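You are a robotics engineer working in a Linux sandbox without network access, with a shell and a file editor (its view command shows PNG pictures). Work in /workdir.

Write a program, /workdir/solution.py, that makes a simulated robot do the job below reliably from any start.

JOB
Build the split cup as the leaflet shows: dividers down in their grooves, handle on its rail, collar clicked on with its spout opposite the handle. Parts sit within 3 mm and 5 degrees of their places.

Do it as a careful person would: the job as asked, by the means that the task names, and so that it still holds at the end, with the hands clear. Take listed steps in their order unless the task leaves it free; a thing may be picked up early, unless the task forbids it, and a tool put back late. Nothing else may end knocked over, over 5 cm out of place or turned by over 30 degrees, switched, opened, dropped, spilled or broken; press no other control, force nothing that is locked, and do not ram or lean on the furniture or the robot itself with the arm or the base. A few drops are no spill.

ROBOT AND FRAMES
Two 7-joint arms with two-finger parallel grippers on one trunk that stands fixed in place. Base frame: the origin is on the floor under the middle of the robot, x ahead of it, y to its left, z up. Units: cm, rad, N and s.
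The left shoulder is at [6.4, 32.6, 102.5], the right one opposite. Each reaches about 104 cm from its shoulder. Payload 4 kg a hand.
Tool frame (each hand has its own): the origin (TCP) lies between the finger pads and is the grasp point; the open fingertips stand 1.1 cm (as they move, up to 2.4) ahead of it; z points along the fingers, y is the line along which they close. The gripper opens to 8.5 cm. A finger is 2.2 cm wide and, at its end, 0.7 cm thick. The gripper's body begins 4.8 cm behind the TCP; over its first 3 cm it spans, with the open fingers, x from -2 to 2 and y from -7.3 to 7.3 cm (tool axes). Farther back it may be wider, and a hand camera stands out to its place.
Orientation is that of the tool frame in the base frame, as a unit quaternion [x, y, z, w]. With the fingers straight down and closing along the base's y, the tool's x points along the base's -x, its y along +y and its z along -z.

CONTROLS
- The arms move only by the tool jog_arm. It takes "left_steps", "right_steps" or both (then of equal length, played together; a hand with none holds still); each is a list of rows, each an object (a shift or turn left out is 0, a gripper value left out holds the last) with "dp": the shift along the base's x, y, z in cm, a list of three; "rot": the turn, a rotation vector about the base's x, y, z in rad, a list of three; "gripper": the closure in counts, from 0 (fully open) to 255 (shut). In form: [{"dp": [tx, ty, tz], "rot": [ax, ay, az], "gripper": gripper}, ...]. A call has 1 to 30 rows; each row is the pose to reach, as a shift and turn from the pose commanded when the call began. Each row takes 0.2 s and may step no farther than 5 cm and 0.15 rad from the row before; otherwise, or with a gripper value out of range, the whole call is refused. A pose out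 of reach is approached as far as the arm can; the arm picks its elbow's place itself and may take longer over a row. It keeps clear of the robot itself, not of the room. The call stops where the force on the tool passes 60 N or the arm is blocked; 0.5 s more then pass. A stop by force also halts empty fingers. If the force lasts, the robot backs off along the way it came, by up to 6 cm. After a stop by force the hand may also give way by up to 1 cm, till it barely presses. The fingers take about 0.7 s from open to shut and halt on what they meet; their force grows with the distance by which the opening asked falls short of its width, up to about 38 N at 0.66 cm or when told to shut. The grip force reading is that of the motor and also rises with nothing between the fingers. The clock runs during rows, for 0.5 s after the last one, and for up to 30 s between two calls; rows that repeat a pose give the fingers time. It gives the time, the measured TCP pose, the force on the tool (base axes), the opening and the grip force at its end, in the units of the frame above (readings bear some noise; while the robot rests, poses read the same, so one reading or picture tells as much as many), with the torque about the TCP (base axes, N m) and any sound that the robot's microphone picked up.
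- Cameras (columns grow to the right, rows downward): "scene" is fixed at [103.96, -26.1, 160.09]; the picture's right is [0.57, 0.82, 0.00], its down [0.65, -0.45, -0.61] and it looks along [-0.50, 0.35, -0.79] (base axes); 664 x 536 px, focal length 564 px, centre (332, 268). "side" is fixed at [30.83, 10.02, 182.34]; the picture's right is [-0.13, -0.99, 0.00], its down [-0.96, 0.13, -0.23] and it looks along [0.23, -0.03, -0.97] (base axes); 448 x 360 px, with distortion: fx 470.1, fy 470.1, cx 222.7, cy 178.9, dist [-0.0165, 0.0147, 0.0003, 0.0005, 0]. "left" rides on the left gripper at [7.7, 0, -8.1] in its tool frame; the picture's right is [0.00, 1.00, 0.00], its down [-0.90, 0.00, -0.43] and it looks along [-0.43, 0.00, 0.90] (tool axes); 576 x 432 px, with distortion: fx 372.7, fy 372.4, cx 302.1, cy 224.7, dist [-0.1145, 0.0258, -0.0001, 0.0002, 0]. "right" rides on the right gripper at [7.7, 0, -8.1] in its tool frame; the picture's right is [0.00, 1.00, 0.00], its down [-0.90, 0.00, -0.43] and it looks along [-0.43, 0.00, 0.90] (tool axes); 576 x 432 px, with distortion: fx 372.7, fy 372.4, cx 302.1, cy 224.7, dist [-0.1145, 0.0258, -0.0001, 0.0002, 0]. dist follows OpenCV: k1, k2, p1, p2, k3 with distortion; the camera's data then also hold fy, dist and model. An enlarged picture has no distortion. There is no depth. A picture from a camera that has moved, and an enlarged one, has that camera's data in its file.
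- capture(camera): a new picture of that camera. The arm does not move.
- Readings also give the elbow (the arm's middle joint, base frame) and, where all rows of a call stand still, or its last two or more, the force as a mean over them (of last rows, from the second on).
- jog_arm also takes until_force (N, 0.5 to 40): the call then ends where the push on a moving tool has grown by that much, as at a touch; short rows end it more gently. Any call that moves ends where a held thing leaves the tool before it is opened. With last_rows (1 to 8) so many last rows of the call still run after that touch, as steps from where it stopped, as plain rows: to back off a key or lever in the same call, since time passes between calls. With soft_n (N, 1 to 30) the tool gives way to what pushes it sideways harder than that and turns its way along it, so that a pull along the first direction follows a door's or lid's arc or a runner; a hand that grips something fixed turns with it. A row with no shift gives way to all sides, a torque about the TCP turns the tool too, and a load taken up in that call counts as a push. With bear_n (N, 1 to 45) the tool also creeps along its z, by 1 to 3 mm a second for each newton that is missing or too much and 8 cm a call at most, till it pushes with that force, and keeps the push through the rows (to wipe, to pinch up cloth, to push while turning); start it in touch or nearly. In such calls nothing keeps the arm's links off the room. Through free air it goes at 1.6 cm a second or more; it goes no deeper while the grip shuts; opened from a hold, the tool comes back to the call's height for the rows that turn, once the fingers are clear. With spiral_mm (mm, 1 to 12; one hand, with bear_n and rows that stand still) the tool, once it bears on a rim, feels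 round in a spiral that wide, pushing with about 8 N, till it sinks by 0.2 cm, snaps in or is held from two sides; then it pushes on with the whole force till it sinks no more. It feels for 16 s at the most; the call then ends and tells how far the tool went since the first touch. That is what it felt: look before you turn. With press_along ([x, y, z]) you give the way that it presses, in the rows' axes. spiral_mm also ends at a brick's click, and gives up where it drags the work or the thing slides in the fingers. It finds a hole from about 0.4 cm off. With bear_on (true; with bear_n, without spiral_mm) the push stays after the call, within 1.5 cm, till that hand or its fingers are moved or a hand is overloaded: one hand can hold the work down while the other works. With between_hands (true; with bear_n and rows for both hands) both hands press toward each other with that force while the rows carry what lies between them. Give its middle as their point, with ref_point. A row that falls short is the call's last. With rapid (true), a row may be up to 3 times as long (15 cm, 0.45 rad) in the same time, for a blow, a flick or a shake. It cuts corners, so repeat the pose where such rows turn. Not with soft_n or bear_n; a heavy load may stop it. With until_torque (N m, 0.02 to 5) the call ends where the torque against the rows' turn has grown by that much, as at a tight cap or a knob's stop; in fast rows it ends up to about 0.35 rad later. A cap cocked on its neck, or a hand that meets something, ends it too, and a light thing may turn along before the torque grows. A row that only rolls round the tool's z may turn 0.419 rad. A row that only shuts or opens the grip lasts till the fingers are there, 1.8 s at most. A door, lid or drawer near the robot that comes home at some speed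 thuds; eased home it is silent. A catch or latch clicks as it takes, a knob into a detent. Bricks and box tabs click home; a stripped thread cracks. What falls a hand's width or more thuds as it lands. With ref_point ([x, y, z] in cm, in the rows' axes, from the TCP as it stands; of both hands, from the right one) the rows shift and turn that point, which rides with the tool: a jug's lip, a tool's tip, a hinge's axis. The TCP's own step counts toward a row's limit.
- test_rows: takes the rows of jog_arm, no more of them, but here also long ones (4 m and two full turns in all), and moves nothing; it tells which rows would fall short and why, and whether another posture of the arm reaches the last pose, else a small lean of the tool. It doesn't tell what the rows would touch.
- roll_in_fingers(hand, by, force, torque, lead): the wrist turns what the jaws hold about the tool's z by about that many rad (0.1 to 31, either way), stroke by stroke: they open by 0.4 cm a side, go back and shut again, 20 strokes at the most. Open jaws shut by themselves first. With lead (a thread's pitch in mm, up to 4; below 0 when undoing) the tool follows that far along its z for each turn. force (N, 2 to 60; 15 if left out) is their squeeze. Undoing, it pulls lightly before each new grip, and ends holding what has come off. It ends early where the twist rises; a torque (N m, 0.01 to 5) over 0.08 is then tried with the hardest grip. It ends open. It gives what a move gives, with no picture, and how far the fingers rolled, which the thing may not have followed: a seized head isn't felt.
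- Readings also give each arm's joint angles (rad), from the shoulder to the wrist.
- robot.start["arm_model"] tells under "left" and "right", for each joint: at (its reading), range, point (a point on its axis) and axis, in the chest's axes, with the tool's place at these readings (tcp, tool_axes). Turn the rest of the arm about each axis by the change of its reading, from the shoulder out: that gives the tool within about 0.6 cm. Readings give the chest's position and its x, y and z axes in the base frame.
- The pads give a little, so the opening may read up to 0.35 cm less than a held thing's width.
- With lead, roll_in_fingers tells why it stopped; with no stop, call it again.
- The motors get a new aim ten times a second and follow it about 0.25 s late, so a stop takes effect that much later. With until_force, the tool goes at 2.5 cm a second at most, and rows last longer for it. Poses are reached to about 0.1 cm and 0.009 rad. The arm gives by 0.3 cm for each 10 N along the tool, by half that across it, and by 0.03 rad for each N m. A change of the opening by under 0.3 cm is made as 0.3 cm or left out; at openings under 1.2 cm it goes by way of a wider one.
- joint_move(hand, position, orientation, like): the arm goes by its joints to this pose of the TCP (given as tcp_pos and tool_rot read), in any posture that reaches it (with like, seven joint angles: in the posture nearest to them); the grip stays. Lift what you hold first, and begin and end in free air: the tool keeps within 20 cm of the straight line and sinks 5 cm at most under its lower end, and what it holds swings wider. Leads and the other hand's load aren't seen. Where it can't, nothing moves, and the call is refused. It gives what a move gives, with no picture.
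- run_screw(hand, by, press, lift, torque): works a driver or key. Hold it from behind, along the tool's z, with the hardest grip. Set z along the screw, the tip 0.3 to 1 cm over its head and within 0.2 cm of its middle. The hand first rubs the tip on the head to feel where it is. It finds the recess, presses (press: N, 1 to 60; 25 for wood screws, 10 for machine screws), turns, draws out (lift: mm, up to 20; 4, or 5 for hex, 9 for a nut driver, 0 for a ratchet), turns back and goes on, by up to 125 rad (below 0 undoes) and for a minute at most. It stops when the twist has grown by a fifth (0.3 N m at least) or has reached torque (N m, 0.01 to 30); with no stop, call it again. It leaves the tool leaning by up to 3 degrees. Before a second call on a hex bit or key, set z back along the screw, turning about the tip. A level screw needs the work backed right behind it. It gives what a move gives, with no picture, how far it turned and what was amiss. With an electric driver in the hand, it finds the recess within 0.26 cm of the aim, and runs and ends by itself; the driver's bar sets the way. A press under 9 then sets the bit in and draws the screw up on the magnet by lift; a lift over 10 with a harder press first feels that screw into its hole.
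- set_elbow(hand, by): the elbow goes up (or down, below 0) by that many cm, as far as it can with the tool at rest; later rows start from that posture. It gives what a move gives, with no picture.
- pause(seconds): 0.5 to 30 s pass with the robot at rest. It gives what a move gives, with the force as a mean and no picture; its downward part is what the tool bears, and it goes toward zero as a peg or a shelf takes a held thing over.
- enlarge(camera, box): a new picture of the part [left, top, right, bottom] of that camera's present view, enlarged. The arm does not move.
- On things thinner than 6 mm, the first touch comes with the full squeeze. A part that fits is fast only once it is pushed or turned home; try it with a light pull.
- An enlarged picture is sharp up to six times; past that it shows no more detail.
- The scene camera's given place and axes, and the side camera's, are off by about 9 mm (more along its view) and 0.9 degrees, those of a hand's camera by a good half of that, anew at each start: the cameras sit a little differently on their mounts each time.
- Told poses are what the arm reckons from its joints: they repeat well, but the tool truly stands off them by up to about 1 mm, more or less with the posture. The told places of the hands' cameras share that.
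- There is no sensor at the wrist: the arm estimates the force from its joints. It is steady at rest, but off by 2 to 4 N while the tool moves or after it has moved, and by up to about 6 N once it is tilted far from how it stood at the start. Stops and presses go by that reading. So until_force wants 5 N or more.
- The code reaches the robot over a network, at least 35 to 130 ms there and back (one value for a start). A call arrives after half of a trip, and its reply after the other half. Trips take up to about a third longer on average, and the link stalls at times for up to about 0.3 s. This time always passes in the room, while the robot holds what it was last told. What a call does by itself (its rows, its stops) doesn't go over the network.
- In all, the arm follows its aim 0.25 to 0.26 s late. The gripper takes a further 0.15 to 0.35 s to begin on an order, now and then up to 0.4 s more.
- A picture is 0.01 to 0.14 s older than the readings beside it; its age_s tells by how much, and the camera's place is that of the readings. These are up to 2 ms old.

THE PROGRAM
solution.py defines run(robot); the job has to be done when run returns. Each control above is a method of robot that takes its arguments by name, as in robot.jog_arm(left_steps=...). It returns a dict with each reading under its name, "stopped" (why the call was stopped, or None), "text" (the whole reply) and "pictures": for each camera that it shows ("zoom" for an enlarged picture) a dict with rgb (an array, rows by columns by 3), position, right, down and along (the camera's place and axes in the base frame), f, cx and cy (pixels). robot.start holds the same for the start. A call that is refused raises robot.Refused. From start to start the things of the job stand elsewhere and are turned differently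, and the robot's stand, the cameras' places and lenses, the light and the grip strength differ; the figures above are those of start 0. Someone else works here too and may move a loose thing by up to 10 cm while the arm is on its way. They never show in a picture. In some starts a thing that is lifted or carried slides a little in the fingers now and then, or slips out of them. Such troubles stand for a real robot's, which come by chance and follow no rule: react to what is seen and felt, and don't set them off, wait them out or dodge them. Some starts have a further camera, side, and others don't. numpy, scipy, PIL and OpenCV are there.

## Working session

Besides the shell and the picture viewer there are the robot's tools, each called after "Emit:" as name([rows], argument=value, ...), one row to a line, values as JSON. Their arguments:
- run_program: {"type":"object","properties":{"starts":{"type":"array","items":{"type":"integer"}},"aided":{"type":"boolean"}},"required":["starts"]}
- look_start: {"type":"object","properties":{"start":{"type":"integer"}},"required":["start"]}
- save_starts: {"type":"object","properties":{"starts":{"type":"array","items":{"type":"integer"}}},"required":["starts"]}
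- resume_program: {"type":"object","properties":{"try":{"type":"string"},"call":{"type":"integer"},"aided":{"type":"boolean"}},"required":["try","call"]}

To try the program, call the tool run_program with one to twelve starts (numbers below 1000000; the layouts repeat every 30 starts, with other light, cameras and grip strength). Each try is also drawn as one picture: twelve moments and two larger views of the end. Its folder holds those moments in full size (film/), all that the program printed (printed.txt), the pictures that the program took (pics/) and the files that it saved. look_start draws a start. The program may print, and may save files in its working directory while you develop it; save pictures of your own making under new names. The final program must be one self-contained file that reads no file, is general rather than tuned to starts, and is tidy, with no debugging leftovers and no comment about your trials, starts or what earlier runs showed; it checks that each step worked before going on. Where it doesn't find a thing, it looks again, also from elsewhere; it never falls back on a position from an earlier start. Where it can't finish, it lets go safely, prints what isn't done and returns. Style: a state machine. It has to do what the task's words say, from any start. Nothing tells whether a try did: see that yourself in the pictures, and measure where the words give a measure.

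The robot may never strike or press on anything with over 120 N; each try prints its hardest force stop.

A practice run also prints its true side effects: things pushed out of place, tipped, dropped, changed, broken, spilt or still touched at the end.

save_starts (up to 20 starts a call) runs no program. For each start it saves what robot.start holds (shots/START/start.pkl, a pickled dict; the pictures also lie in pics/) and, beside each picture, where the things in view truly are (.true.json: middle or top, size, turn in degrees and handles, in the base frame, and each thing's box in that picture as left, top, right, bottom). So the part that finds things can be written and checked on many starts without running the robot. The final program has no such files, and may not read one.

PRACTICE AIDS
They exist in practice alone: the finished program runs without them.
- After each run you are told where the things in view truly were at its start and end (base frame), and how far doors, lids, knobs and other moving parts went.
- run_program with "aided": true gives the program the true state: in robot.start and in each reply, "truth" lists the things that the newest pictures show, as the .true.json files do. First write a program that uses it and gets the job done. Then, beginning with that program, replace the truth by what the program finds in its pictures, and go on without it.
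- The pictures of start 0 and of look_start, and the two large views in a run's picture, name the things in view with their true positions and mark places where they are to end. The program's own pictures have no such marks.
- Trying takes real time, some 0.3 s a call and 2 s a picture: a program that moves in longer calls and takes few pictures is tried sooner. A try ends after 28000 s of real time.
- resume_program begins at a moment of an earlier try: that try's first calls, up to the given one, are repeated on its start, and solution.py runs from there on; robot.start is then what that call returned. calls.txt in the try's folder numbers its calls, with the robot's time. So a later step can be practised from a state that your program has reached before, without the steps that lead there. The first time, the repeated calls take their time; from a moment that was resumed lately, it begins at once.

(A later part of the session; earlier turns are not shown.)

View /tmp/m.png

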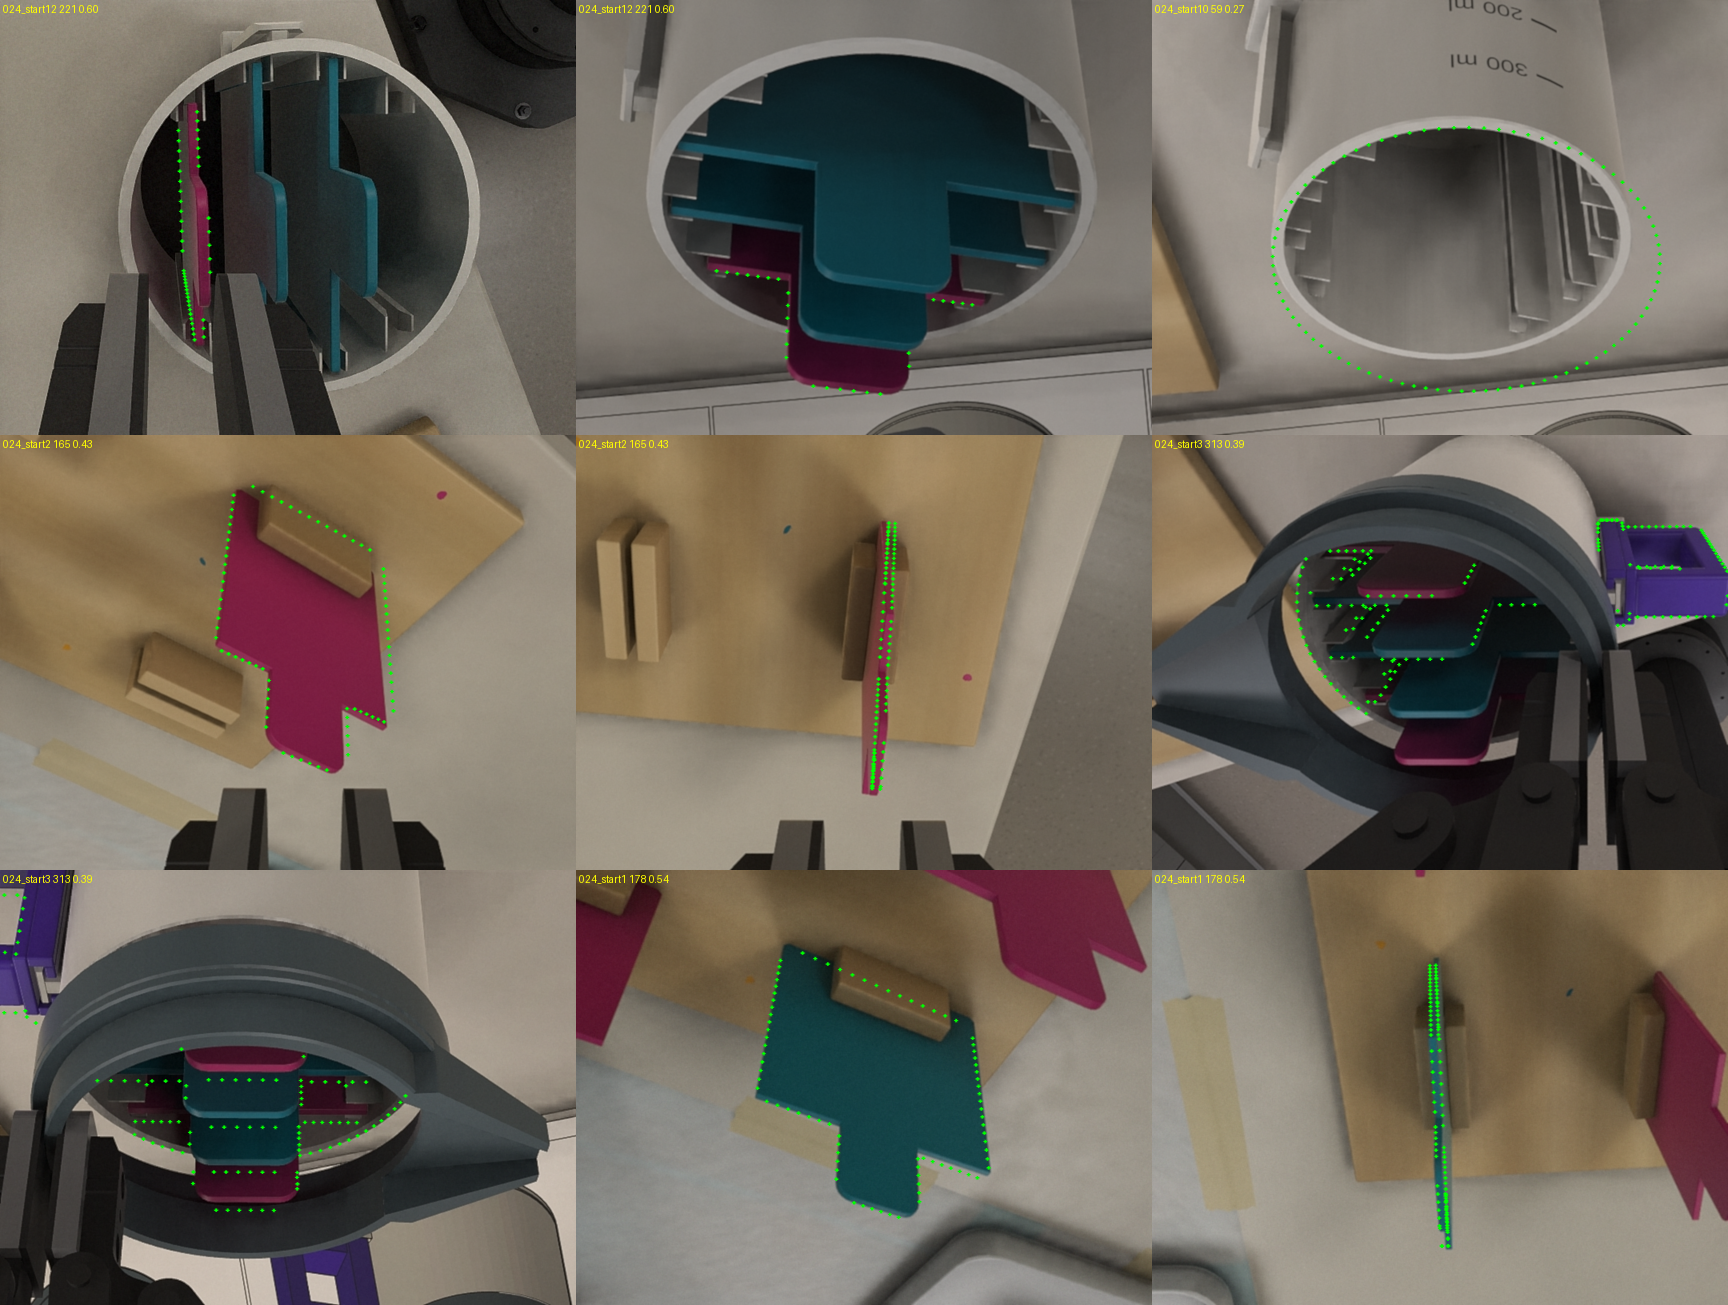

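```bash
cd /workdir && wc -l src/*.py && cat src/a_geom.py src/b_shape.py src/c_parts.py
```

```text
   92 src/a_geom.py
   80 src/b_shape.py
  134 src/c_parts.py
  238 src/d_fit.py
  167 src/e_find.py
  203 src/f_arm.py
  108 src/g_things.py
  179 src/h_bench.py
  483 src/i_job.py
 1684 total
import itertools
import math
from dataclasses import dataclass
from typing import NamedTuple

import cv2
import numpy as np
from scipy import ndimage
from scipy.spatial import ConvexHull
from scipy.spatial.distance import cdist
from scipy.spatial.transform import Rotation

# ---------------------------------------------------------------- poses

rad = math.radians
UP = np.array([0.0, 0.0, 1.0])


def unit(v):
    return v / max(np.linalg.norm(v), 1e-12)


def wrap(angle):
    return (angle + math.pi) % (2 * math.pi) - math.pi


def rotvec(matrix):
    return Rotation.from_matrix(matrix[:3, :3]).as_rotvec()


def pose(position=(0, 0, 0), turn=(0, 0, 0)):
    """4x4 pose from a position and a rotation vector."""
    result = np.eye(4)
    result[:3, :3] = Rotation.from_rotvec(np.array(turn, float)).as_matrix()
    result[:3, 3] = position
    return result


def spin(x=0.0, y=0.0, z=0.0):
    return pose(turn=(x, y, z))


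def shift(x=0.0, y=0.0, z=0.0):
    return pose((x, y, z))


def inverse(frame):
    return np.linalg.inv(frame)


def apply(frame, points):
    return np.asarray(points, float) @ frame[:3, :3].T + frame[:3, 3]


def apart(a, b):
    """Distance and angle between two poses."""
    return np.linalg.norm(a[:3, 3] - b[:3, 3]), np.linalg.norm(rotvec(inverse(a) @ b))


def heading_of(v):
    return math.atan2(v[1], v[0])


def toward(angle):
    return np.array([math.cos(angle), math.sin(angle), 0.0])


def angle_between(a, b):
    return math.atan2(np.linalg.norm(np.cross(a, b)), np.dot(a, b))


def swing(a, b):
    """Rotation vector of the shortest turn from direction a to direction b."""
    return unit(np.cross(a, b)) * angle_between(a, b)


def straight(start, target, pace, turns=0):
    """Poses, one for each row, that lead to the target, with so many whole twists on top."""
    lean = swing(start[:3, 2], target[:3, 2])
    twist = rotvec(inverse(pose(turn=lean) @ start) @ target)[2] + 2 * math.pi * turns
    travel = target[:3, 3] - start[:3, 3]
    turning = math.hypot(twist, np.linalg.norm(lean))
    count = max(1, math.ceil(max(np.linalg.norm(travel) / pace, turning / 0.13)))
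    return [pose(start[:3, 3] + travel * s, lean * s) @ pose(turn=rotvec(start)) @ spin(z=twist * s)
            for s in np.arange(1, count + 1) / count]


def tool_down(position, heading, pitch=0.0):
    """Fingers down, the camera facing `heading`; pitch swings the fingers that way."""
    return pose(position, (0, 0, heading)) @ spin(y=math.pi - pitch)


# ---------------------------------------------------------------- shapes

class Shape:
    """A thing as convex solids, which hide what lies behind them, and sampled edges."""

    def __init__(self, channel=(0.33, 0.34, 0.33), outline_only=False):
        self.channel = np.array(channel, np.float32)
        self.outline_only = outline_only
        self.solids = []
        self.planes = np.zeros((0, 8, 4))
        self.points = np.zeros((0, 3))
        self.tangents = np.zeros((0, 3))
        self.dark_sides = np.zeros((0, 3))
        self.radii = np.zeros(0)
        self.groups = np.zeros(0, int)

    def solid(self, corners):
        corners = np.array(corners, float)
        planes = np.unique(ConvexHull(corners).equations.round(6), axis=0)
        self.solids.append(corners)
        self.planes = np.concatenate([self.planes, np.resize(planes, (1, 8, 4))])

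    def box(self, xs, ys, zs):
        self.solid(list(itertools.product(xs, ys, zs)))

    def tube(self, radii, zs, start=0.0, end=2 * math.pi, pieces=24):
        for a, b in itertools.pairwise(np.linspace(start, end, pieces + 1)):
            self.solid([toward(t) * r + UP * z for t in (a, b) for r in radii for z in zs])

    def samples(self, points, tangents, dark_sides, radius, group):
        self.points = np.vstack([self.points, points])
        self.tangents = np.vstack([self.tangents, np.broadcast_to(tangents, points.shape)])
        self.dark_sides = np.vstack([self.dark_sides, np.broadcast_to(dark_sides, points.shape)])
        self.radii = np.r_[self.radii, np.full(len(points), radius)]
        self.groups = np.r_[self.groups, np.full(len(points), group)]

    def line(self, a, b, count, radius=0.0, group=0, dark_side=(0, 0, 0)):
        """A straight edge; `radius` is that of its rounding, about the line from a to b."""
        a, b = np.array(a, float), np.array(b, float)
        share = (np.arange(count)[:, None] + 1) / (count + 1)
        self.samples(a + (b - a) * share, unit(b - a), dark_side, radius, group)

    def arc(self, r, z, count, start=0.0, end=2 * math.pi, group=0, dark_side=0):
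        """A round edge; dark_side is 1 where it is darker outside, -1 inside, 0 either."""
        t = start + (end - start) * (np.arange(count) + 0.5) / count
        radial = np.c_[np.cos(t), np.sin(t), np.zeros(count)]
        self.samples(radial * r + UP * z, np.cross(UP, radial), radial * dark_side, 0.0, group)

    def prism(self, outline, along, counts, radius=0.0):
        """The edges of a closed outline swept by the vector `along`."""
        outline = np.array(outline, float)
        for a, b, count in zip(outline, np.roll(outline, -1, 0), counts):
            self.line(a, b, count, radius)
            self.line(a + along, b + along, count, radius)
            self.line(a, a + along, round(np.linalg.norm(along) * 2.5), radius)

    def crossed(self, eye, points, until):
        """Whether each ray from eye to its point, up to that share of its length, meets a solid."""
        normals, offsets = self.planes[..., :3].reshape(-1, 3), self.planes[..., 3].ravel()
        start = normals @ eye + offsets
        rate = (points - eye) @ normals.T
        rate[np.abs(rate) < 1e-9] = 1e-9
        cut = -start / rate
        grid = (len(points), len(self.planes), 8)
        enter = np.where(rate < 0, cut, 0.0).reshape(grid).max(2)
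        leave = np.where(rate > 0, cut, np.inf).reshape(grid).min(2)
        return (enter < np.minimum(leave, np.reshape(until, (-1, 1)))).any(1)

    def distance(self, points):
        """Distance of each point from the nearest solid (a lower bound; negative inside)."""
        normals, offsets = self.planes[..., :3].reshape(-1, 3), self.planes[..., 3].ravel()
        by_faces = (points @ normals.T + offsets).reshape(len(points), -1, 8).max(2)
        low, high = np.array([(solid.min(0), solid.max(0)) for solid in self.solids]).swapaxes(0, 1)
        by_box = np.linalg.norm(points[:, None] - np.clip(points[:, None], low, high), axis=2)
        return np.where(by_box > 0, np.maximum(by_faces, by_box), by_faces).min(1)

    def corners(self):
        return np.concatenate(self.solids)


# The cup's origin is the middle of its foot; its x points at the rail. Lengths are in cm.
CUP_INNER, CUP_OUTER, CUP_HEIGHT, CUP_FLOOR = 4.19, 4.48, 8.5, 0.4
GROOVES = {"teal": 0.9, "pink": 2.6}
RAIL_X, RAIL_FOOT, RAIL_TOP = 5.05, 1.43, 6.55
RIM, OUTER_RIM, RIBS, RAIL = range(4)
DIVIDER_HEIGHT, DIVIDER_SHOULDER, DIVIDER_HALF, TAB_HALF = 10.6, 7.9, 0.11, 1.3
DIVIDER_WIDTHS = {"teal": 8.0, "pink": 6.2}
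HANDLE_HEIGHT = 5.0
COLLAR_SKIRT, COLLAR_HEIGHT, COLLAR_WALL = 1.2, 2.6, 4.26
RING, SPOUT = range(2)
CHANNELS = {"teal": (-1, 0, 1), "pink": (1, -2, 1), "purple": (0, -1, 1)}


def cup_shape():
    shape = Shape()
    shape.tube((CUP_INNER, CUP_OUTER), (0, CUP_HEIGHT))
    shape.arc(CUP_INNER, CUP_HEIGHT, 90, group=RIM, dark_side=-1)
    shape.arc(CUP_OUTER, CUP_HEIGHT, 60, group=OUTER_RIM, dark_side=1)
    for mirror in itertools.product((1, -1), (1, -1), (1,)):
        m = np.array(mirror)
        for (groove, end), side in itertools.product(zip(GROOVES.values(), (3.49, 2.59)), (1, -1)):
            near, far = groove + side * 0.145, groove + side * 0.355
            wall = math.sqrt(CUP_INNER ** 2 - far ** 2)
            section = ((near, CUP_FLOOR), (far, CUP_FLOOR), (near, 7.7), (far, 8.27))
            shape.solid([m * (x, y, z) for x in (end, wall) for y, z in section])
            shape.line(m * (end, near, 3), m * (end, near, 7.7), 6, group=RIBS)
            shape.line(m * (end, far, 3), m * (end, far, 8.2), 6, group=RIBS)
    shape.box((4.9, 5.2), (-0.7, 0.7), (RAIL_FOOT, 6.3))
    shape.box((4.4, 4.9), (-0.25, 0.25), (RAIL_FOOT, 6.3))
    shape.box((4.4, 5.62), (-1.04, 1.04), (0.93, RAIL_FOOT))
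    for side in (-1, 1):
        for x in (4.9, 5.2):
            shape.line((x, 0.7 * side, RAIL_FOOT), (x, 0.7 * side, 6.3), 16, group=RAIL)
        shape.line((4.5, 1.04 * side, RAIL_FOOT), (5.62, 1.04 * side, RAIL_FOOT), 4, group=RAIL)
    shape.line((5.62, -1.04, 0.93), (5.62, 1.04, 0.93), 7, group=RAIL)
    return shape


def divider_shape(colour):
    """Origin at the middle of the lower edge, x along the width."""
    shape = Shape(CHANNELS[colour], outline_only=True)
    w, t, tab = DIVIDER_WIDTHS[colour] / 2, DIVIDER_HALF, TAB_HALF
    low, top = DIVIDER_SHOULDER, DIVIDER_HEIGHT
    shape.box((-w, w), (-t, t), (0, low))
    shape.box((-tab, tab), (-t, t), (low, top))
    for y in (-t, t):
        for k in (1, -1):
            shape.line((k * w, y, 0.3), (k * w, y, low), 18)
            shape.line((k * w, y, low), (k * tab, y, low), 7)
            shape.line((k * tab, y, low), (k * tab, y, top - 0.3), 6)
        shape.line((0.2 - w, y, 0), (w - 0.2, y, 0), 14)
        shape.line((0.3 - tab, y, top), (tab - 0.3, y, top), 6)
    return shape


def handle_shape():
    """Origin at the lower end of the slot, x toward the loop."""
    shape = Shape(CHANNELS["purple"], outline_only=True)
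    height, rounding = (0, HANDLE_HEIGHT), 0.12
    for k in (1, -1):
        shape.box((-0.45, 0.2), (0.74 * k, 1.04 * k), height)
        shape.box((-0.45, -0.2), (0.33 * k, 0.74 * k), height)
    shape.box((0.2, 0.52), (-1.04, 1.04), height)
    half = [(-0.2, 0.33), (-0.45, 0.33), (-0.45, 1.04), (0.52, 1.04)]
    outline = [(x, y, 0) for x, y in half] + [(x, -y, 0) for x, y in half[::-1]]
    shape.prism(outline, UP * HANDLE_HEIGHT, (0, 3, 4, 8, 4, 3, 0, 0))
    loop = ((0.52, 0.18), (3.66, 0.18), (3.66, 4.82), (0.52, 4.82),
            (0.52, 4.38), (3.0, 4.38), (3.0, 0.62), (0.52, 0.62))
    for xs, zs in (((0.52, 3.66), (0.18, 0.62)), ((0.52, 3.66), (4.38, 4.82)),
                   ((3.0, 3.66), (0.18, 4.82))):
        shape.box(xs, (-0.675, 0.675), zs)
    shape.prism([(x, -0.675, z) for x, z in loop], np.array([0, 1.35, 0]),
                (10, 14, 10, 0, 6, 8, 6, 0), rounding)
    return shape


def collar_shape():
    """Origin in the middle of the skirt's lower end, x toward the spout."""
    shape = Shape((1, 0, 0))
    inner, outer, skirt, flange, top = 4.1, 4.42, COLLAR_SKIRT, 1.53, COLLAR_HEIGHT
    gap, tip, lip = (0.62, 2 * math.pi - 0.62), 6.79, 1.92
    shape.tube((4.58, 4.85), (0.04, skirt))
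    shape.tube((inner, 4.83), (skirt, flange))
    shape.tube((inner, outer), (flange, top), *gap, 20)
    shape.solid([(inner, y, z) for y in (-2.2, 2.2) for z in (skirt, flange)]
                + [(tip, y, z) for y in (-0.74, 0.74) for z in (lip, lip + 0.2)])
    for k in (1, -1):
        shape.solid([(4, k * y, z) for y in (1.92, 2.67) for z in (skirt, top)]
                    + [(tip, k * y, z) for y in (0.43, 0.74) for z in (lip, top)])
        shape.line((4, k * 2.67, top), (tip, k * 0.74, top), 14, group=SPOUT)
        shape.line((4, k * 1.92, top), (tip, k * 0.43, top), 8, group=SPOUT)
        shape.line((4, k * 2.67, skirt), (tip, k * 0.74, lip), 8, group=SPOUT)
    shape.line((tip, -0.74, lip), (tip, 0.74, lip), 5, group=SPOUT)
    shape.arc(inner, top, 60, *gap)
    shape.arc(outer, top, 60, *gap)
    shape.arc(4.83, flange, 40, *gap)
    shape.arc(inner, skirt, 50)
    shape.arc(4.85, 0.04, 60, dark_side=-1)
    shape.arc(4.58, 0.04, 60, dark_side=1)
    return shape


def fingertip(gap):
    """How far the fingertips stand ahead of the TCP at this opening."""
    return 2.4 - 1.3 * (gap / 8.52) ** 2


def hand_shape(gap):
    """The hand in its tool frame, a little oversize, as it hides things from a camera."""
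    shape, tip, half = Shape(), fingertip(gap), gap / 2
    for k in (1, -1):
        shape.box((-1.25, 1.25), (k * max(half - 0.08, 0), k * (half + 1.4)), (tip - 4, tip + 0.15))
        shape.solid([(x, k * y, z) for x in (-1.9, 1.9) for y, z in (
            (half + 0.3, tip - 1.7), (half + 1.8, tip - 1.7), (half + 0.3, -7), (7.5, -5))])
    shape.box((-4.0, 4.0), (-4.5, 4.5), (-30, -7))
    return shape


def hand_spheres(gap):
    """The hand, its camera and the wrist as rows of x, y, z and radius in the tool frame."""
    tip, half = fingertip(gap), gap / 2
    spheres = [(x, k * (half + 0.37), tip - back, 0.42) for k in (1, -1)
               for x in (-0.75, 0, 0.75) for back in (0.4, 1.1, 1.8, 2.5)]
    for k in (1, -1):
        spheres += [(x, k * (half + 0.95), tip - back, 0.35)
                    for x in (-0.4, 0.4) for back in (0.65, 1.3, 2.0, 2.7)]
        spheres += [(0, k * (half + 1.2), tip - 4.2, 1.3), (0, k * (half + 2.2), tip - 5.2, 1.5),
                    (0, k * (half / 2 + 3.2), -4.5, 1.8)]
    spheres += [(0, y, -6.8, 2.0) for y in (-5.3, -2.6, 0, 2.6, 5.3)]
    spheres += [(0, 0, z, 4.7) for z in (-12, -17, -22, -27, -31)]
    spheres += [(8.2, 0, -9.2, 3.1), (5.5, 0, -12, 2.0), (6, 0, -18, 4.5)]
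    return np.array(spheres)
```

```bash
cd /workdir && cat src/d_fit.py src/e_find.py
```

```text
# ---------------------------------------------------------------- pictures and model fitting

class View:
    """An undistorted picture with its camera's told pose and the bodies that may hide things."""

    def __init__(self, picture, mount, blockers=()):
        axes = np.stack([picture["right"], picture["down"], picture["along"]], 1)
        self.told = pose(picture["position"], rotvec(axes))
        self.rgb = np.asarray(picture["rgb"], np.float32)
        self.f = picture["f"]
        self.centre = np.array([picture["cx"], picture["cy"]]) - 0.5
        self.mount = mount
        self.play = np.zeros(6)
        self.looseness = 1.0
        self.blockers = list(blockers)
        self.layers = {}

    @property
    def camera(self):
        return self.told @ self.mount.error @ pose(self.play[:3], self.play[3:])

    def pixels(self, local):
        return self.centre + self.f * local[..., :2] / np.maximum(local[..., 2:], 0.1)

    def project(self, points):
        return self.pixels(apply(inverse(self.camera), points))

    def ray(self, pixel):
        return unit(self.camera[:3, :3] @ np.r_[(pixel - self.centre) / self.f, 1.0])

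    def inside(self, pixels, margin=3):
        size = np.array(self.rgb.shape[1::-1])
        return ((pixels > margin) & (pixels < size - 1 - margin)).all(-1)

    def layer(self, channel, blur):
        key = (tuple(channel), blur)
        if key not in self.layers:
            self.layers[key] = cv2.GaussianBlur(self.rgb @ channel, (0, 0), blur)
        return self.layers[key]

    def unblocked(self, points, owner):
        return in_sight(self.camera[:3, 3], points, [b for b in self.blockers if b[0] is not owner])


def in_sight(eye, points, bodies):
    """Whether each point is clear of all (shape, frame) bodies as seen from the eye."""
    clear = np.ones(len(points), bool)
    for shape, frame in bodies:
        back = inverse(frame)
        clear &= ~shape.crossed(apply(back, eye), apply(back, points), 0.995)
    return clear


class Mount:
    """How a camera truly sits relative to its told pose, and how it sees white."""

    def __init__(self):
        self.error = np.eye(4)
        self.white = None


def lookup(image, pixels):
    pixels = pixels.astype(np.float32)
    return cv2.remap(image, pixels[..., 0], pixels[..., 1], cv2.INTER_LINEAR,
                     borderMode=cv2.BORDER_REPLICATE)


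class Edges(NamedTuple):
    """The edges of a shape, or some groups of them, and the shape's place in a model."""

    shape: Shape
    groups: tuple = None
    place: np.ndarray = np.eye(4)


def visible_edges(edges, frame, view):
    """Edge samples in sight: their points (model frame), picture normals and whether signed.

    A signed normal points to the darker side, or on an outline away from the thing.
    """
    shape, groups, frame = edges.shape, edges.groups, frame @ edges.place
    local = inverse(view.camera) @ frame
    eye = inverse(local)[:3, 3]
    index = np.arange(len(shape.points))
    if groups is not None:
        index = index[np.isin(shape.groups, groups)]
    points, tangents, radii = shape.points[index], shape.tangents[index], shape.radii[index]
    reach = np.linalg.norm(points - eye, axis=1)
    across = np.cross((points - eye) / reach[:, None], tangents)
    openness = np.linalg.norm(across, axis=1)
    across /= np.maximum(openness, 1e-6)[:, None]
    keep = (openness > 0.15) & view.inside(view.pixels(apply(local, points)))
    if shape.outline_only:
        plus = shape.crossed(eye, points + across * 0.015, 9)
        keep &= plus != shape.crossed(eye, points - across * 0.015, 9)
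        across[plus] *= -1
        points = points + across * radii[:, None]
        keep &= ~shape.crossed(eye, points + across * 0.15, 9)
        signed = np.ones(len(points), bool)
    else:
        side = (across * shape.dark_sides[index]).sum(1)
        across[side < 0] *= -1
        signed = side != 0
        keep &= ~(shape.crossed(eye, points + across * 0.03, 1 - 0.15 / reach)
                  & shape.crossed(eye, points - across * 0.03, 1 - 0.15 / reach))
    keep &= view.unblocked(apply(frame, points), shape)
    points, tangents, across = points[keep], tangents[keep], across[keep]
    here = view.pixels(apply(local, points))
    along = view.pixels(apply(local, points + 0.01 * tangents)) - here
    normals = along[:, ::-1] * [1, -1] / np.linalg.norm(along, axis=1, keepdims=True)
    outward = view.pixels(apply(local, points + 0.01 * across)) - here
    normals *= np.where((normals * outward).sum(1) < 0, -1, 1)[:, None]
    return apply(edges.place, points), normals, signed[keep]


def edge_profiles(shape, view, pixels, normals, signed, reach, blur):
    """Edge strength at whole-pixel steps from -reach to reach along each normal."""
    steps = np.arange(-reach - 1, reach + 2)[None, :, None]
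    line = pixels[:, None] + normals[:, None] * steps
    along = (normals[:, ::-1] * [1, -1])[:, None] * max(1.5, blur)
    image = view.layer(shape.channel, blur)
    values = sum(lookup(image, line + k * along) for k in (-1, 0, 1)) / 3
    fall = (values[:, :-2] - values[:, 2:]) * blur
    return np.where(signed[:, None], np.maximum(fall, 0), np.abs(fall))


class Matches:
    """For each edge sample seen in a view, the strongest picture edges within `span` cm."""

    def __init__(self, edges, frame, view, span):
        self.view, shape = view, edges.shape
        self.points, self.normals, signed = visible_edges(edges, frame, view)
        self.scale = view.f / np.linalg.norm(frame[:3, 3] - view.camera[:3, 3])
        if len(self.points) == 0:
            return
        reach = max(4, round(span * self.scale))
        pixels = view.project(apply(frame, self.points))
        blur = 1.0 if reach < 12 else 1.6
        strength = edge_profiles(shape, view, pixels, self.normals, signed, reach, blur)
        before, middle, after = strength[:, :-2], strength[:, 1:-1], strength[:, 2:]
        floor = 6.0 if shape.outline_only else 1.5
        peaks = np.where((middle >= before) & (middle > after) & (middle > floor), middle, 0)
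        exact = np.arange(1 - reach, reach) + 0.5 * (before - after) / np.minimum(
            before - 2 * middle + after, -1e-6)
        best = np.argsort(-peaks, 1)[:, :3]
        peaks = np.take_along_axis(peaks, best, 1)
        self.targets = (pixels * self.normals).sum(1)[:, None] + np.take_along_axis(exact, best, 1)
        self.targets[peaks == 0] = 1e6
        self.trust = peaks / (peaks[:, :1] + floor)

    def misses(self, local, width):
        """Distance in pixels from each sample to its likeliest edge, and a weight for it."""
        miss = (self.view.pixels(local) * self.normals).sum(1)[:, None] - self.targets
        weight = self.trust / (1 + (miss / width) ** 2) ** 2
        pick = weight.argmax(1)[:, None]
        return np.take_along_axis(miss, pick, 1)[:, 0], np.take_along_axis(weight, pick, 1)[:, 0]


FREE = (3.0, 3.0, 3.0, 0.5, 0.5, 0.5)
UPRIGHT = (3.0, 3.0, 3.0, 1e-4, 1e-4, 0.05)
UNTURNED = (3.0, 3.0, 3.0, 1e-4, 1e-4, 1e-4)
TILTED = (3.0, 3.0, 3.0, 0.3, 0.3, 1e-4)
TOLD_SPREAD = (0.025, 0.025, 0.025, 5e-4, 5e-4, 5e-4)
MOUNT_SPREAD = (0.5, 0.5, 1.0, 0.008, 0.008, 0.008)
DAMPING = 2000.0


def fit(model, views, guess, spread, spans, pivot=None, mount=None, register=False):
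    """Pose of a model (a list of Edges) that lays it on the pictures, and the share that agrees.

    `spread` is how far the pose may differ from the guess, along and about the axes of `pivot`
    (a frame in the model). Each picture's told pose has a little play, which `register` keeps.
    With `mount`, that camera's mounting error is fitted too.
    """
    pivot = np.eye(4) if pivot is None else pivot
    frame, agreement = guess @ pivot, 0.0
    for span in spans:
        slack = np.repeat([30 if mount and span > 0.3 else 1, 1], 3)
        told = [TOLD_SPREAD * slack * view.looseness for view in views]
        firmness = np.concatenate([spread, MOUNT_SPREAD] + told) ** -2.0
        found = [Matches(edges, frame @ inverse(pivot), view, span) for view in views for edges in model]
        for narrowing in (0.7, 0.5, 0.35, 0.25, 0.25):
            drift = inverse(guess @ pivot) @ frame
            error = mount.error if mount else np.eye(4)
            state = np.concatenate([drift[:3, 3], rotvec(drift), error[:3, 3], rotvec(error)]
                                   + [view.play for view in views])
            matrix, slope = np.diag(firmness), firmness * state
            agreeing = seen = 0
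            for match in [match for match in found if len(match.points)]:
                k, points = views.index(match.view), apply(inverse(pivot), match.points)
                to_camera = inverse(match.view.camera) @ frame
                local = apply(to_camera, points)
                miss, weight = match.misses(local, max(1.2, narrowing * span * match.scale))
                agreeing += (np.abs(miss) < max(1.3, 0.04 * match.scale)).sum()
                seen += len(miss)
                by_point = np.c_[match.normals, -(match.normals * local[:, :2]).sum(1) / local[:, 2]]
                by_point *= match.view.f / local[:, 2:]
                by_shift = by_point @ to_camera[:3, :3]
                by_camera = -np.c_[by_point, np.cross(local, by_point)]
                rows = np.zeros((len(miss), len(state)))
                rows[:, :6] = np.c_[by_shift, np.cross(points, by_shift)]
                rows[:, 6:12] = by_camera * (match.view.mount is mount)
                rows[:, 12 + 6 * k:18 + 6 * k] = by_camera
                matrix += rows.T @ (rows * weight[:, None])
                slope += rows.T @ (miss * weight)
            matrix[range(3, 6), range(3, 6)] += DAMPING
            step = -np.linalg.solve(matrix, slope)
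            frame = frame @ pose(step[:3], step[3:6])
            for view, change in zip(views, step[12:].reshape(-1, 6)):
                view.play = view.play + change
            if mount:
                mount.error = mount.error @ pose(step[6:9], step[9:12])
            agreement = agreeing / max(seen, 20 * len(views))
    for view in views:
        if register:
            view.told, view.looseness = view.camera @ inverse(view.mount.error), 0.3
        view.play = np.zeros(6)
    return frame @ inverse(pivot), agreement


def edge_score(edges, frame, views, blur):
    """Mean edge strength under those of the edges that are in sight at this pose."""
    values = [np.zeros(10)]
    for view in views:
        points, normals, signed = visible_edges(edges, frame, view)
        if len(points):
            pixels = view.project(apply(frame, points))
            strength = edge_profiles(edges.shape, view, pixels, normals, signed, 0, blur)
            values.append(np.sqrt(strength[:, 0]))
    return np.concatenate(values).mean()


def best_turn(model, frame, views, blur=2.0):
    """The pose, turned about its own z, at which the model's edges show most strongly."""
    return max((frame @ spin(z=turn) for turn in np.arange(0, 2 * math.pi, rad(1.5))),
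               key=lambda turned: sum(edge_score(edges, turned, views, blur) for edges in model))


# ---------------------------------------------------------------- finding things

def tint_mask(view, tint):
    """The pixels of a colour, judged against the white of the table."""
    if "tints" not in view.layers:
        logs = np.log(cv2.GaussianBlur(view.rgb, (0, 0), 0.8) + 4)
        light = logs.mean(2)
        pale = (light > np.percentile(light, 55)) & (np.ptp(logs, axis=2) < 0.35) & (light < 5.5)
        if view.mount.white is None:
            view.mount.white = np.median(logs[pale], 0)
        view.layers["tints"] = logs - view.mount.white
    logs = view.layers["tints"]
    red, blue, light = logs[..., 0] - logs[..., 1], logs[..., 2] - logs[..., 1], logs.mean(2)
    if tint == "teal":
        mask = (red < -0.33) & (blue > -0.1) & (blue < 0.35)
    elif tint == "pink":
        mask = (red > 0.55) & (blue > 0.1) & (red > blue)
    elif tint == "purple":
        mask = (blue > 0.35) & (blue > red + 0.2) & (red > -0.05)
    elif tint == "grey":
        mask = (blue - red > 0.04) & (np.abs(red + 0.1) < 0.12) & (light < -0.25) & (light > -1.9)
        mask = ndimage.binary_opening(ndimage.binary_closing(mask, iterations=1), iterations=1)
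    else:
        mask = (blue - red < -0.3) & (blue < -0.15)
    return mask


def open_pixels(view):
    """The pixels in which the camera's own fingers are not in the way."""
    if "open" not in view.layers:
        mask = np.ones(view.rgb.shape[:2], np.uint8)
        shape, frame = view.blockers[0]
        for corners in shape.solids:
            local = apply(inverse(view.camera) @ frame, corners)
            if local[:, 2].min() > 0.5:
                cv2.fillConvexPoly(mask, cv2.convexHull(view.pixels(local).astype(np.int32)), 0)
        view.layers["open"] = cv2.erode(mask, np.ones((15, 15), np.uint8)).astype(np.float32)
    return view.layers["open"]


class Grid:
    """Square cells over a level area; the first index runs along x."""

    def __init__(self, low, high, cell):
        self.low, self.cell = np.array(low[:2], float), cell
        self.size = np.ceil((np.array(high[:2]) - self.low) / cell).astype(int) + 1
        self.x, self.y = self.low[:, None, None] + cell * np.indices(self.size)

    def warp(self, view, image, z):
        """What the view shows of the level plane at height z; 0 outside the picture."""
        cells = np.array([[0, self.cell, self.low[0]], [self.cell, 0, self.low[1]], [0, 0, z], [0, 0, 1]])
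        lens = np.array([[view.f, 0, view.centre[0]], [0, view.f, view.centre[1]], [0, 0, 1]])
        return cv2.warpPerspective(image, lens @ (inverse(view.camera) @ cells)[:3], self.size[::-1],
                                   flags=cv2.INTER_LINEAR | cv2.WARP_INVERSE_MAP)

    def blend(self, views, images, z, doubt):
        """The mean over the views that see each cell, less where few of them do."""
        total = sum(self.warp(v, image * open_pixels(v), z) for v, image in zip(views, images))
        return total / (sum(self.warp(v, open_pixels(v), z) for v in views) + doubt)

    def peak(self, score):
        index = np.unravel_index(score.argmax(), score.shape)
        return float(score[index]), self.x[index], self.y[index]


def find_leaflet(pairs):
    """The sloping plane of the leaflet's print as (normal toward the robot, offset), or None."""
    sift, points = cv2.SIFT_create(), []
    for pair in pairs:
        (marks_a, codes_a), (marks_b, codes_b) = [
            sift.detectAndCompute(v.rgb.mean(2).astype(np.uint8), open_pixels(v).astype(np.uint8))
            for v in pair]
        if min(len(marks_a), len(marks_b)) < 2:
            continue
        eye_a, eye_b = (view.camera[:3, 3] for view in pair)
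        for best, second in cv2.BFMatcher().knnMatch(codes_a, codes_b, k=2):
            rays = np.c_[pair[0].ray(marks_a[best.queryIdx].pt), -pair[1].ray(marks_b[best.trainIdx].pt)]
            depth = np.linalg.lstsq(rays, eye_b - eye_a, rcond=None)[0]
            meets = np.linalg.norm(rays @ depth - (eye_b - eye_a)) < 0.5 and 15 < depth[0] < 100
            if best.distance < 0.8 * second.distance and meets:
                points.append(eye_a + rays[:, 0] * depth[0])
    if len(points) < 25:
        return None
    points, chance, inliers = np.array(points), np.random.default_rng(0), []
    for a, b, c in points[chance.integers(len(points), size=(3000, 3))]:
        normal = unit(np.cross(b - a, c - a))
        if abs(normal[0]) > 0.6:
            inliers = max(inliers, points[np.abs((points - a) @ normal) < 0.7], key=len)
    if len(inliers) < 25:
        return None
    middle = inliers.mean(0)
    normal = np.linalg.svd(inliers - middle, full_matrices=False)[2][2]
    normal *= -np.sign(normal[0])
    return normal, -normal @ middle


def find_rim(views, grid, heights):
    """Score and middle of the likeliest sharp ring of the cup's size that is darker inside."""
    reach = round((CUP_INNER + 1.5) / grid.cell)
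    offsets = np.indices((2 * reach + 1,) * 2) - reach
    radii = np.maximum(np.hypot(*offsets), 1)
    sharp, soft = (np.exp(-0.5 * ((radii * grid.cell - CUP_INNER) / w) ** 2) for w in (0.15, 0.6))
    kernels = (offsets / radii * (sharp / sharp.sum() - 0.8 * soft / soft.sum())).astype(np.float32)
    greys = [np.log(cv2.GaussianBlur(view.rgb.mean(2), (0, 0), 0.7) + 4) for view in views]
    found = []
    for z in heights:
        total = seen = 0
        for view, grey in zip(views, greys):
            valid = ndimage.minimum_filter(grid.warp(view, open_pixels(view), z), 3)
            slope = np.array(np.gradient(grid.warp(view, grey, z)))
            slope *= valid / (np.hypot(*slope) + 0.05)
            score = sum(cv2.filter2D(s, -1, kernel) for s, kernel in zip(slope, kernels))
            total, seen = total + ndimage.maximum_filter(score, 5), seen + valid
        value, x, y = grid.peak(cv2.blur(total, (3, 3)) / (cv2.blur(seen, (reach, reach)) + 1))
        found.append((value, np.array([x, y, z])))
    return max(found, key=lambda entry: entry[0])


def find_table_edge(views, grid, z):
    """The x of the long line where the picture turns lighter toward the things."""
    slopes = []
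    for view in views:
        valid = ndimage.minimum_filter(grid.warp(view, open_pixels(view), z), 5) > 0.99
        slope = np.gradient(grid.warp(view, np.log(view.rgb[..., 2] + 4), z), axis=0)
        slopes.append(np.percentile(np.where(valid, slope, 0), 40, axis=1))
    strength = np.sum(np.maximum(slopes, 0), 0)
    return grid.x[np.flatnonzero(strength > 0.35 * strength.max())[-1], 0]


def fill_boards(wood):
    """The mask with each large patch filled to the rectangle round it and the rest left out."""
    filled = np.zeros(wood.shape, np.uint8)
    patches, count = ndimage.label(ndimage.binary_opening(wood, iterations=2))
    for label in range(1, count + 1):
        cells = np.argwhere(patches == label)[:, ::-1].astype(np.int32)
        if len(cells) > 150:
            cv2.fillConvexPoly(filled, cv2.boxPoints(cv2.minAreaRect(cells)).round().astype(np.int32), 1)
    return filled > 0


def search(shape, tint, rests, views, grid, allowed=True):
    """Resting poses, best first with their scores, at which the shape's edges meet colour borders.

    `rests` are the ways of lying about the grid's origin; each is tried at every turn and cell.
    """
    middle = np.r_[grid.x.mean(), grid.y.mean(), rests[0][2, 3]]
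    nearness = []
    for view in views:
        mask = tint_mask(view, tint)
        border = mask & ~ndimage.binary_erosion(mask, border_value=1)
        width = 1.3 * grid.cell * view.f / np.linalg.norm(middle - view.camera[:3, 3])
        distance = cv2.distanceTransform((~border).astype(np.uint8), cv2.DIST_L2, 3)
        nearness.append(1 / (1 + (np.minimum(distance, 500) / width) ** 2))
    points = shape.points[::max(1, len(shape.points) // 80)]
    pad, levels, found = math.ceil(np.linalg.norm(points, axis=1).max() / grid.cell) + 1, {}, []
    wide = Grid(grid.low - pad * grid.cell, grid.low + (grid.size + pad) * grid.cell, grid.cell)
    for rest, turn in itertools.product(rests, np.arange(0, 2 * math.pi, rad(10))):
        frame, score = spin(z=turn) @ rest, np.zeros(grid.size, np.float32)
        for x, y, z in np.round(apply(frame, points) / grid.cell).astype(int) + (pad, pad, 0):
            if z not in levels:
                levels[z] = wide.blend(views, nearness, z * grid.cell, doubt=0.5)
            score += levels[z][x:x + grid.size[0], y:y + grid.size[1]]
        value, x, y = grid.peak(score * allowed / len(points))
        found.append((value, shift(x, y) @ frame))
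    return sorted(found, key=lambda entry: -entry[0])
```

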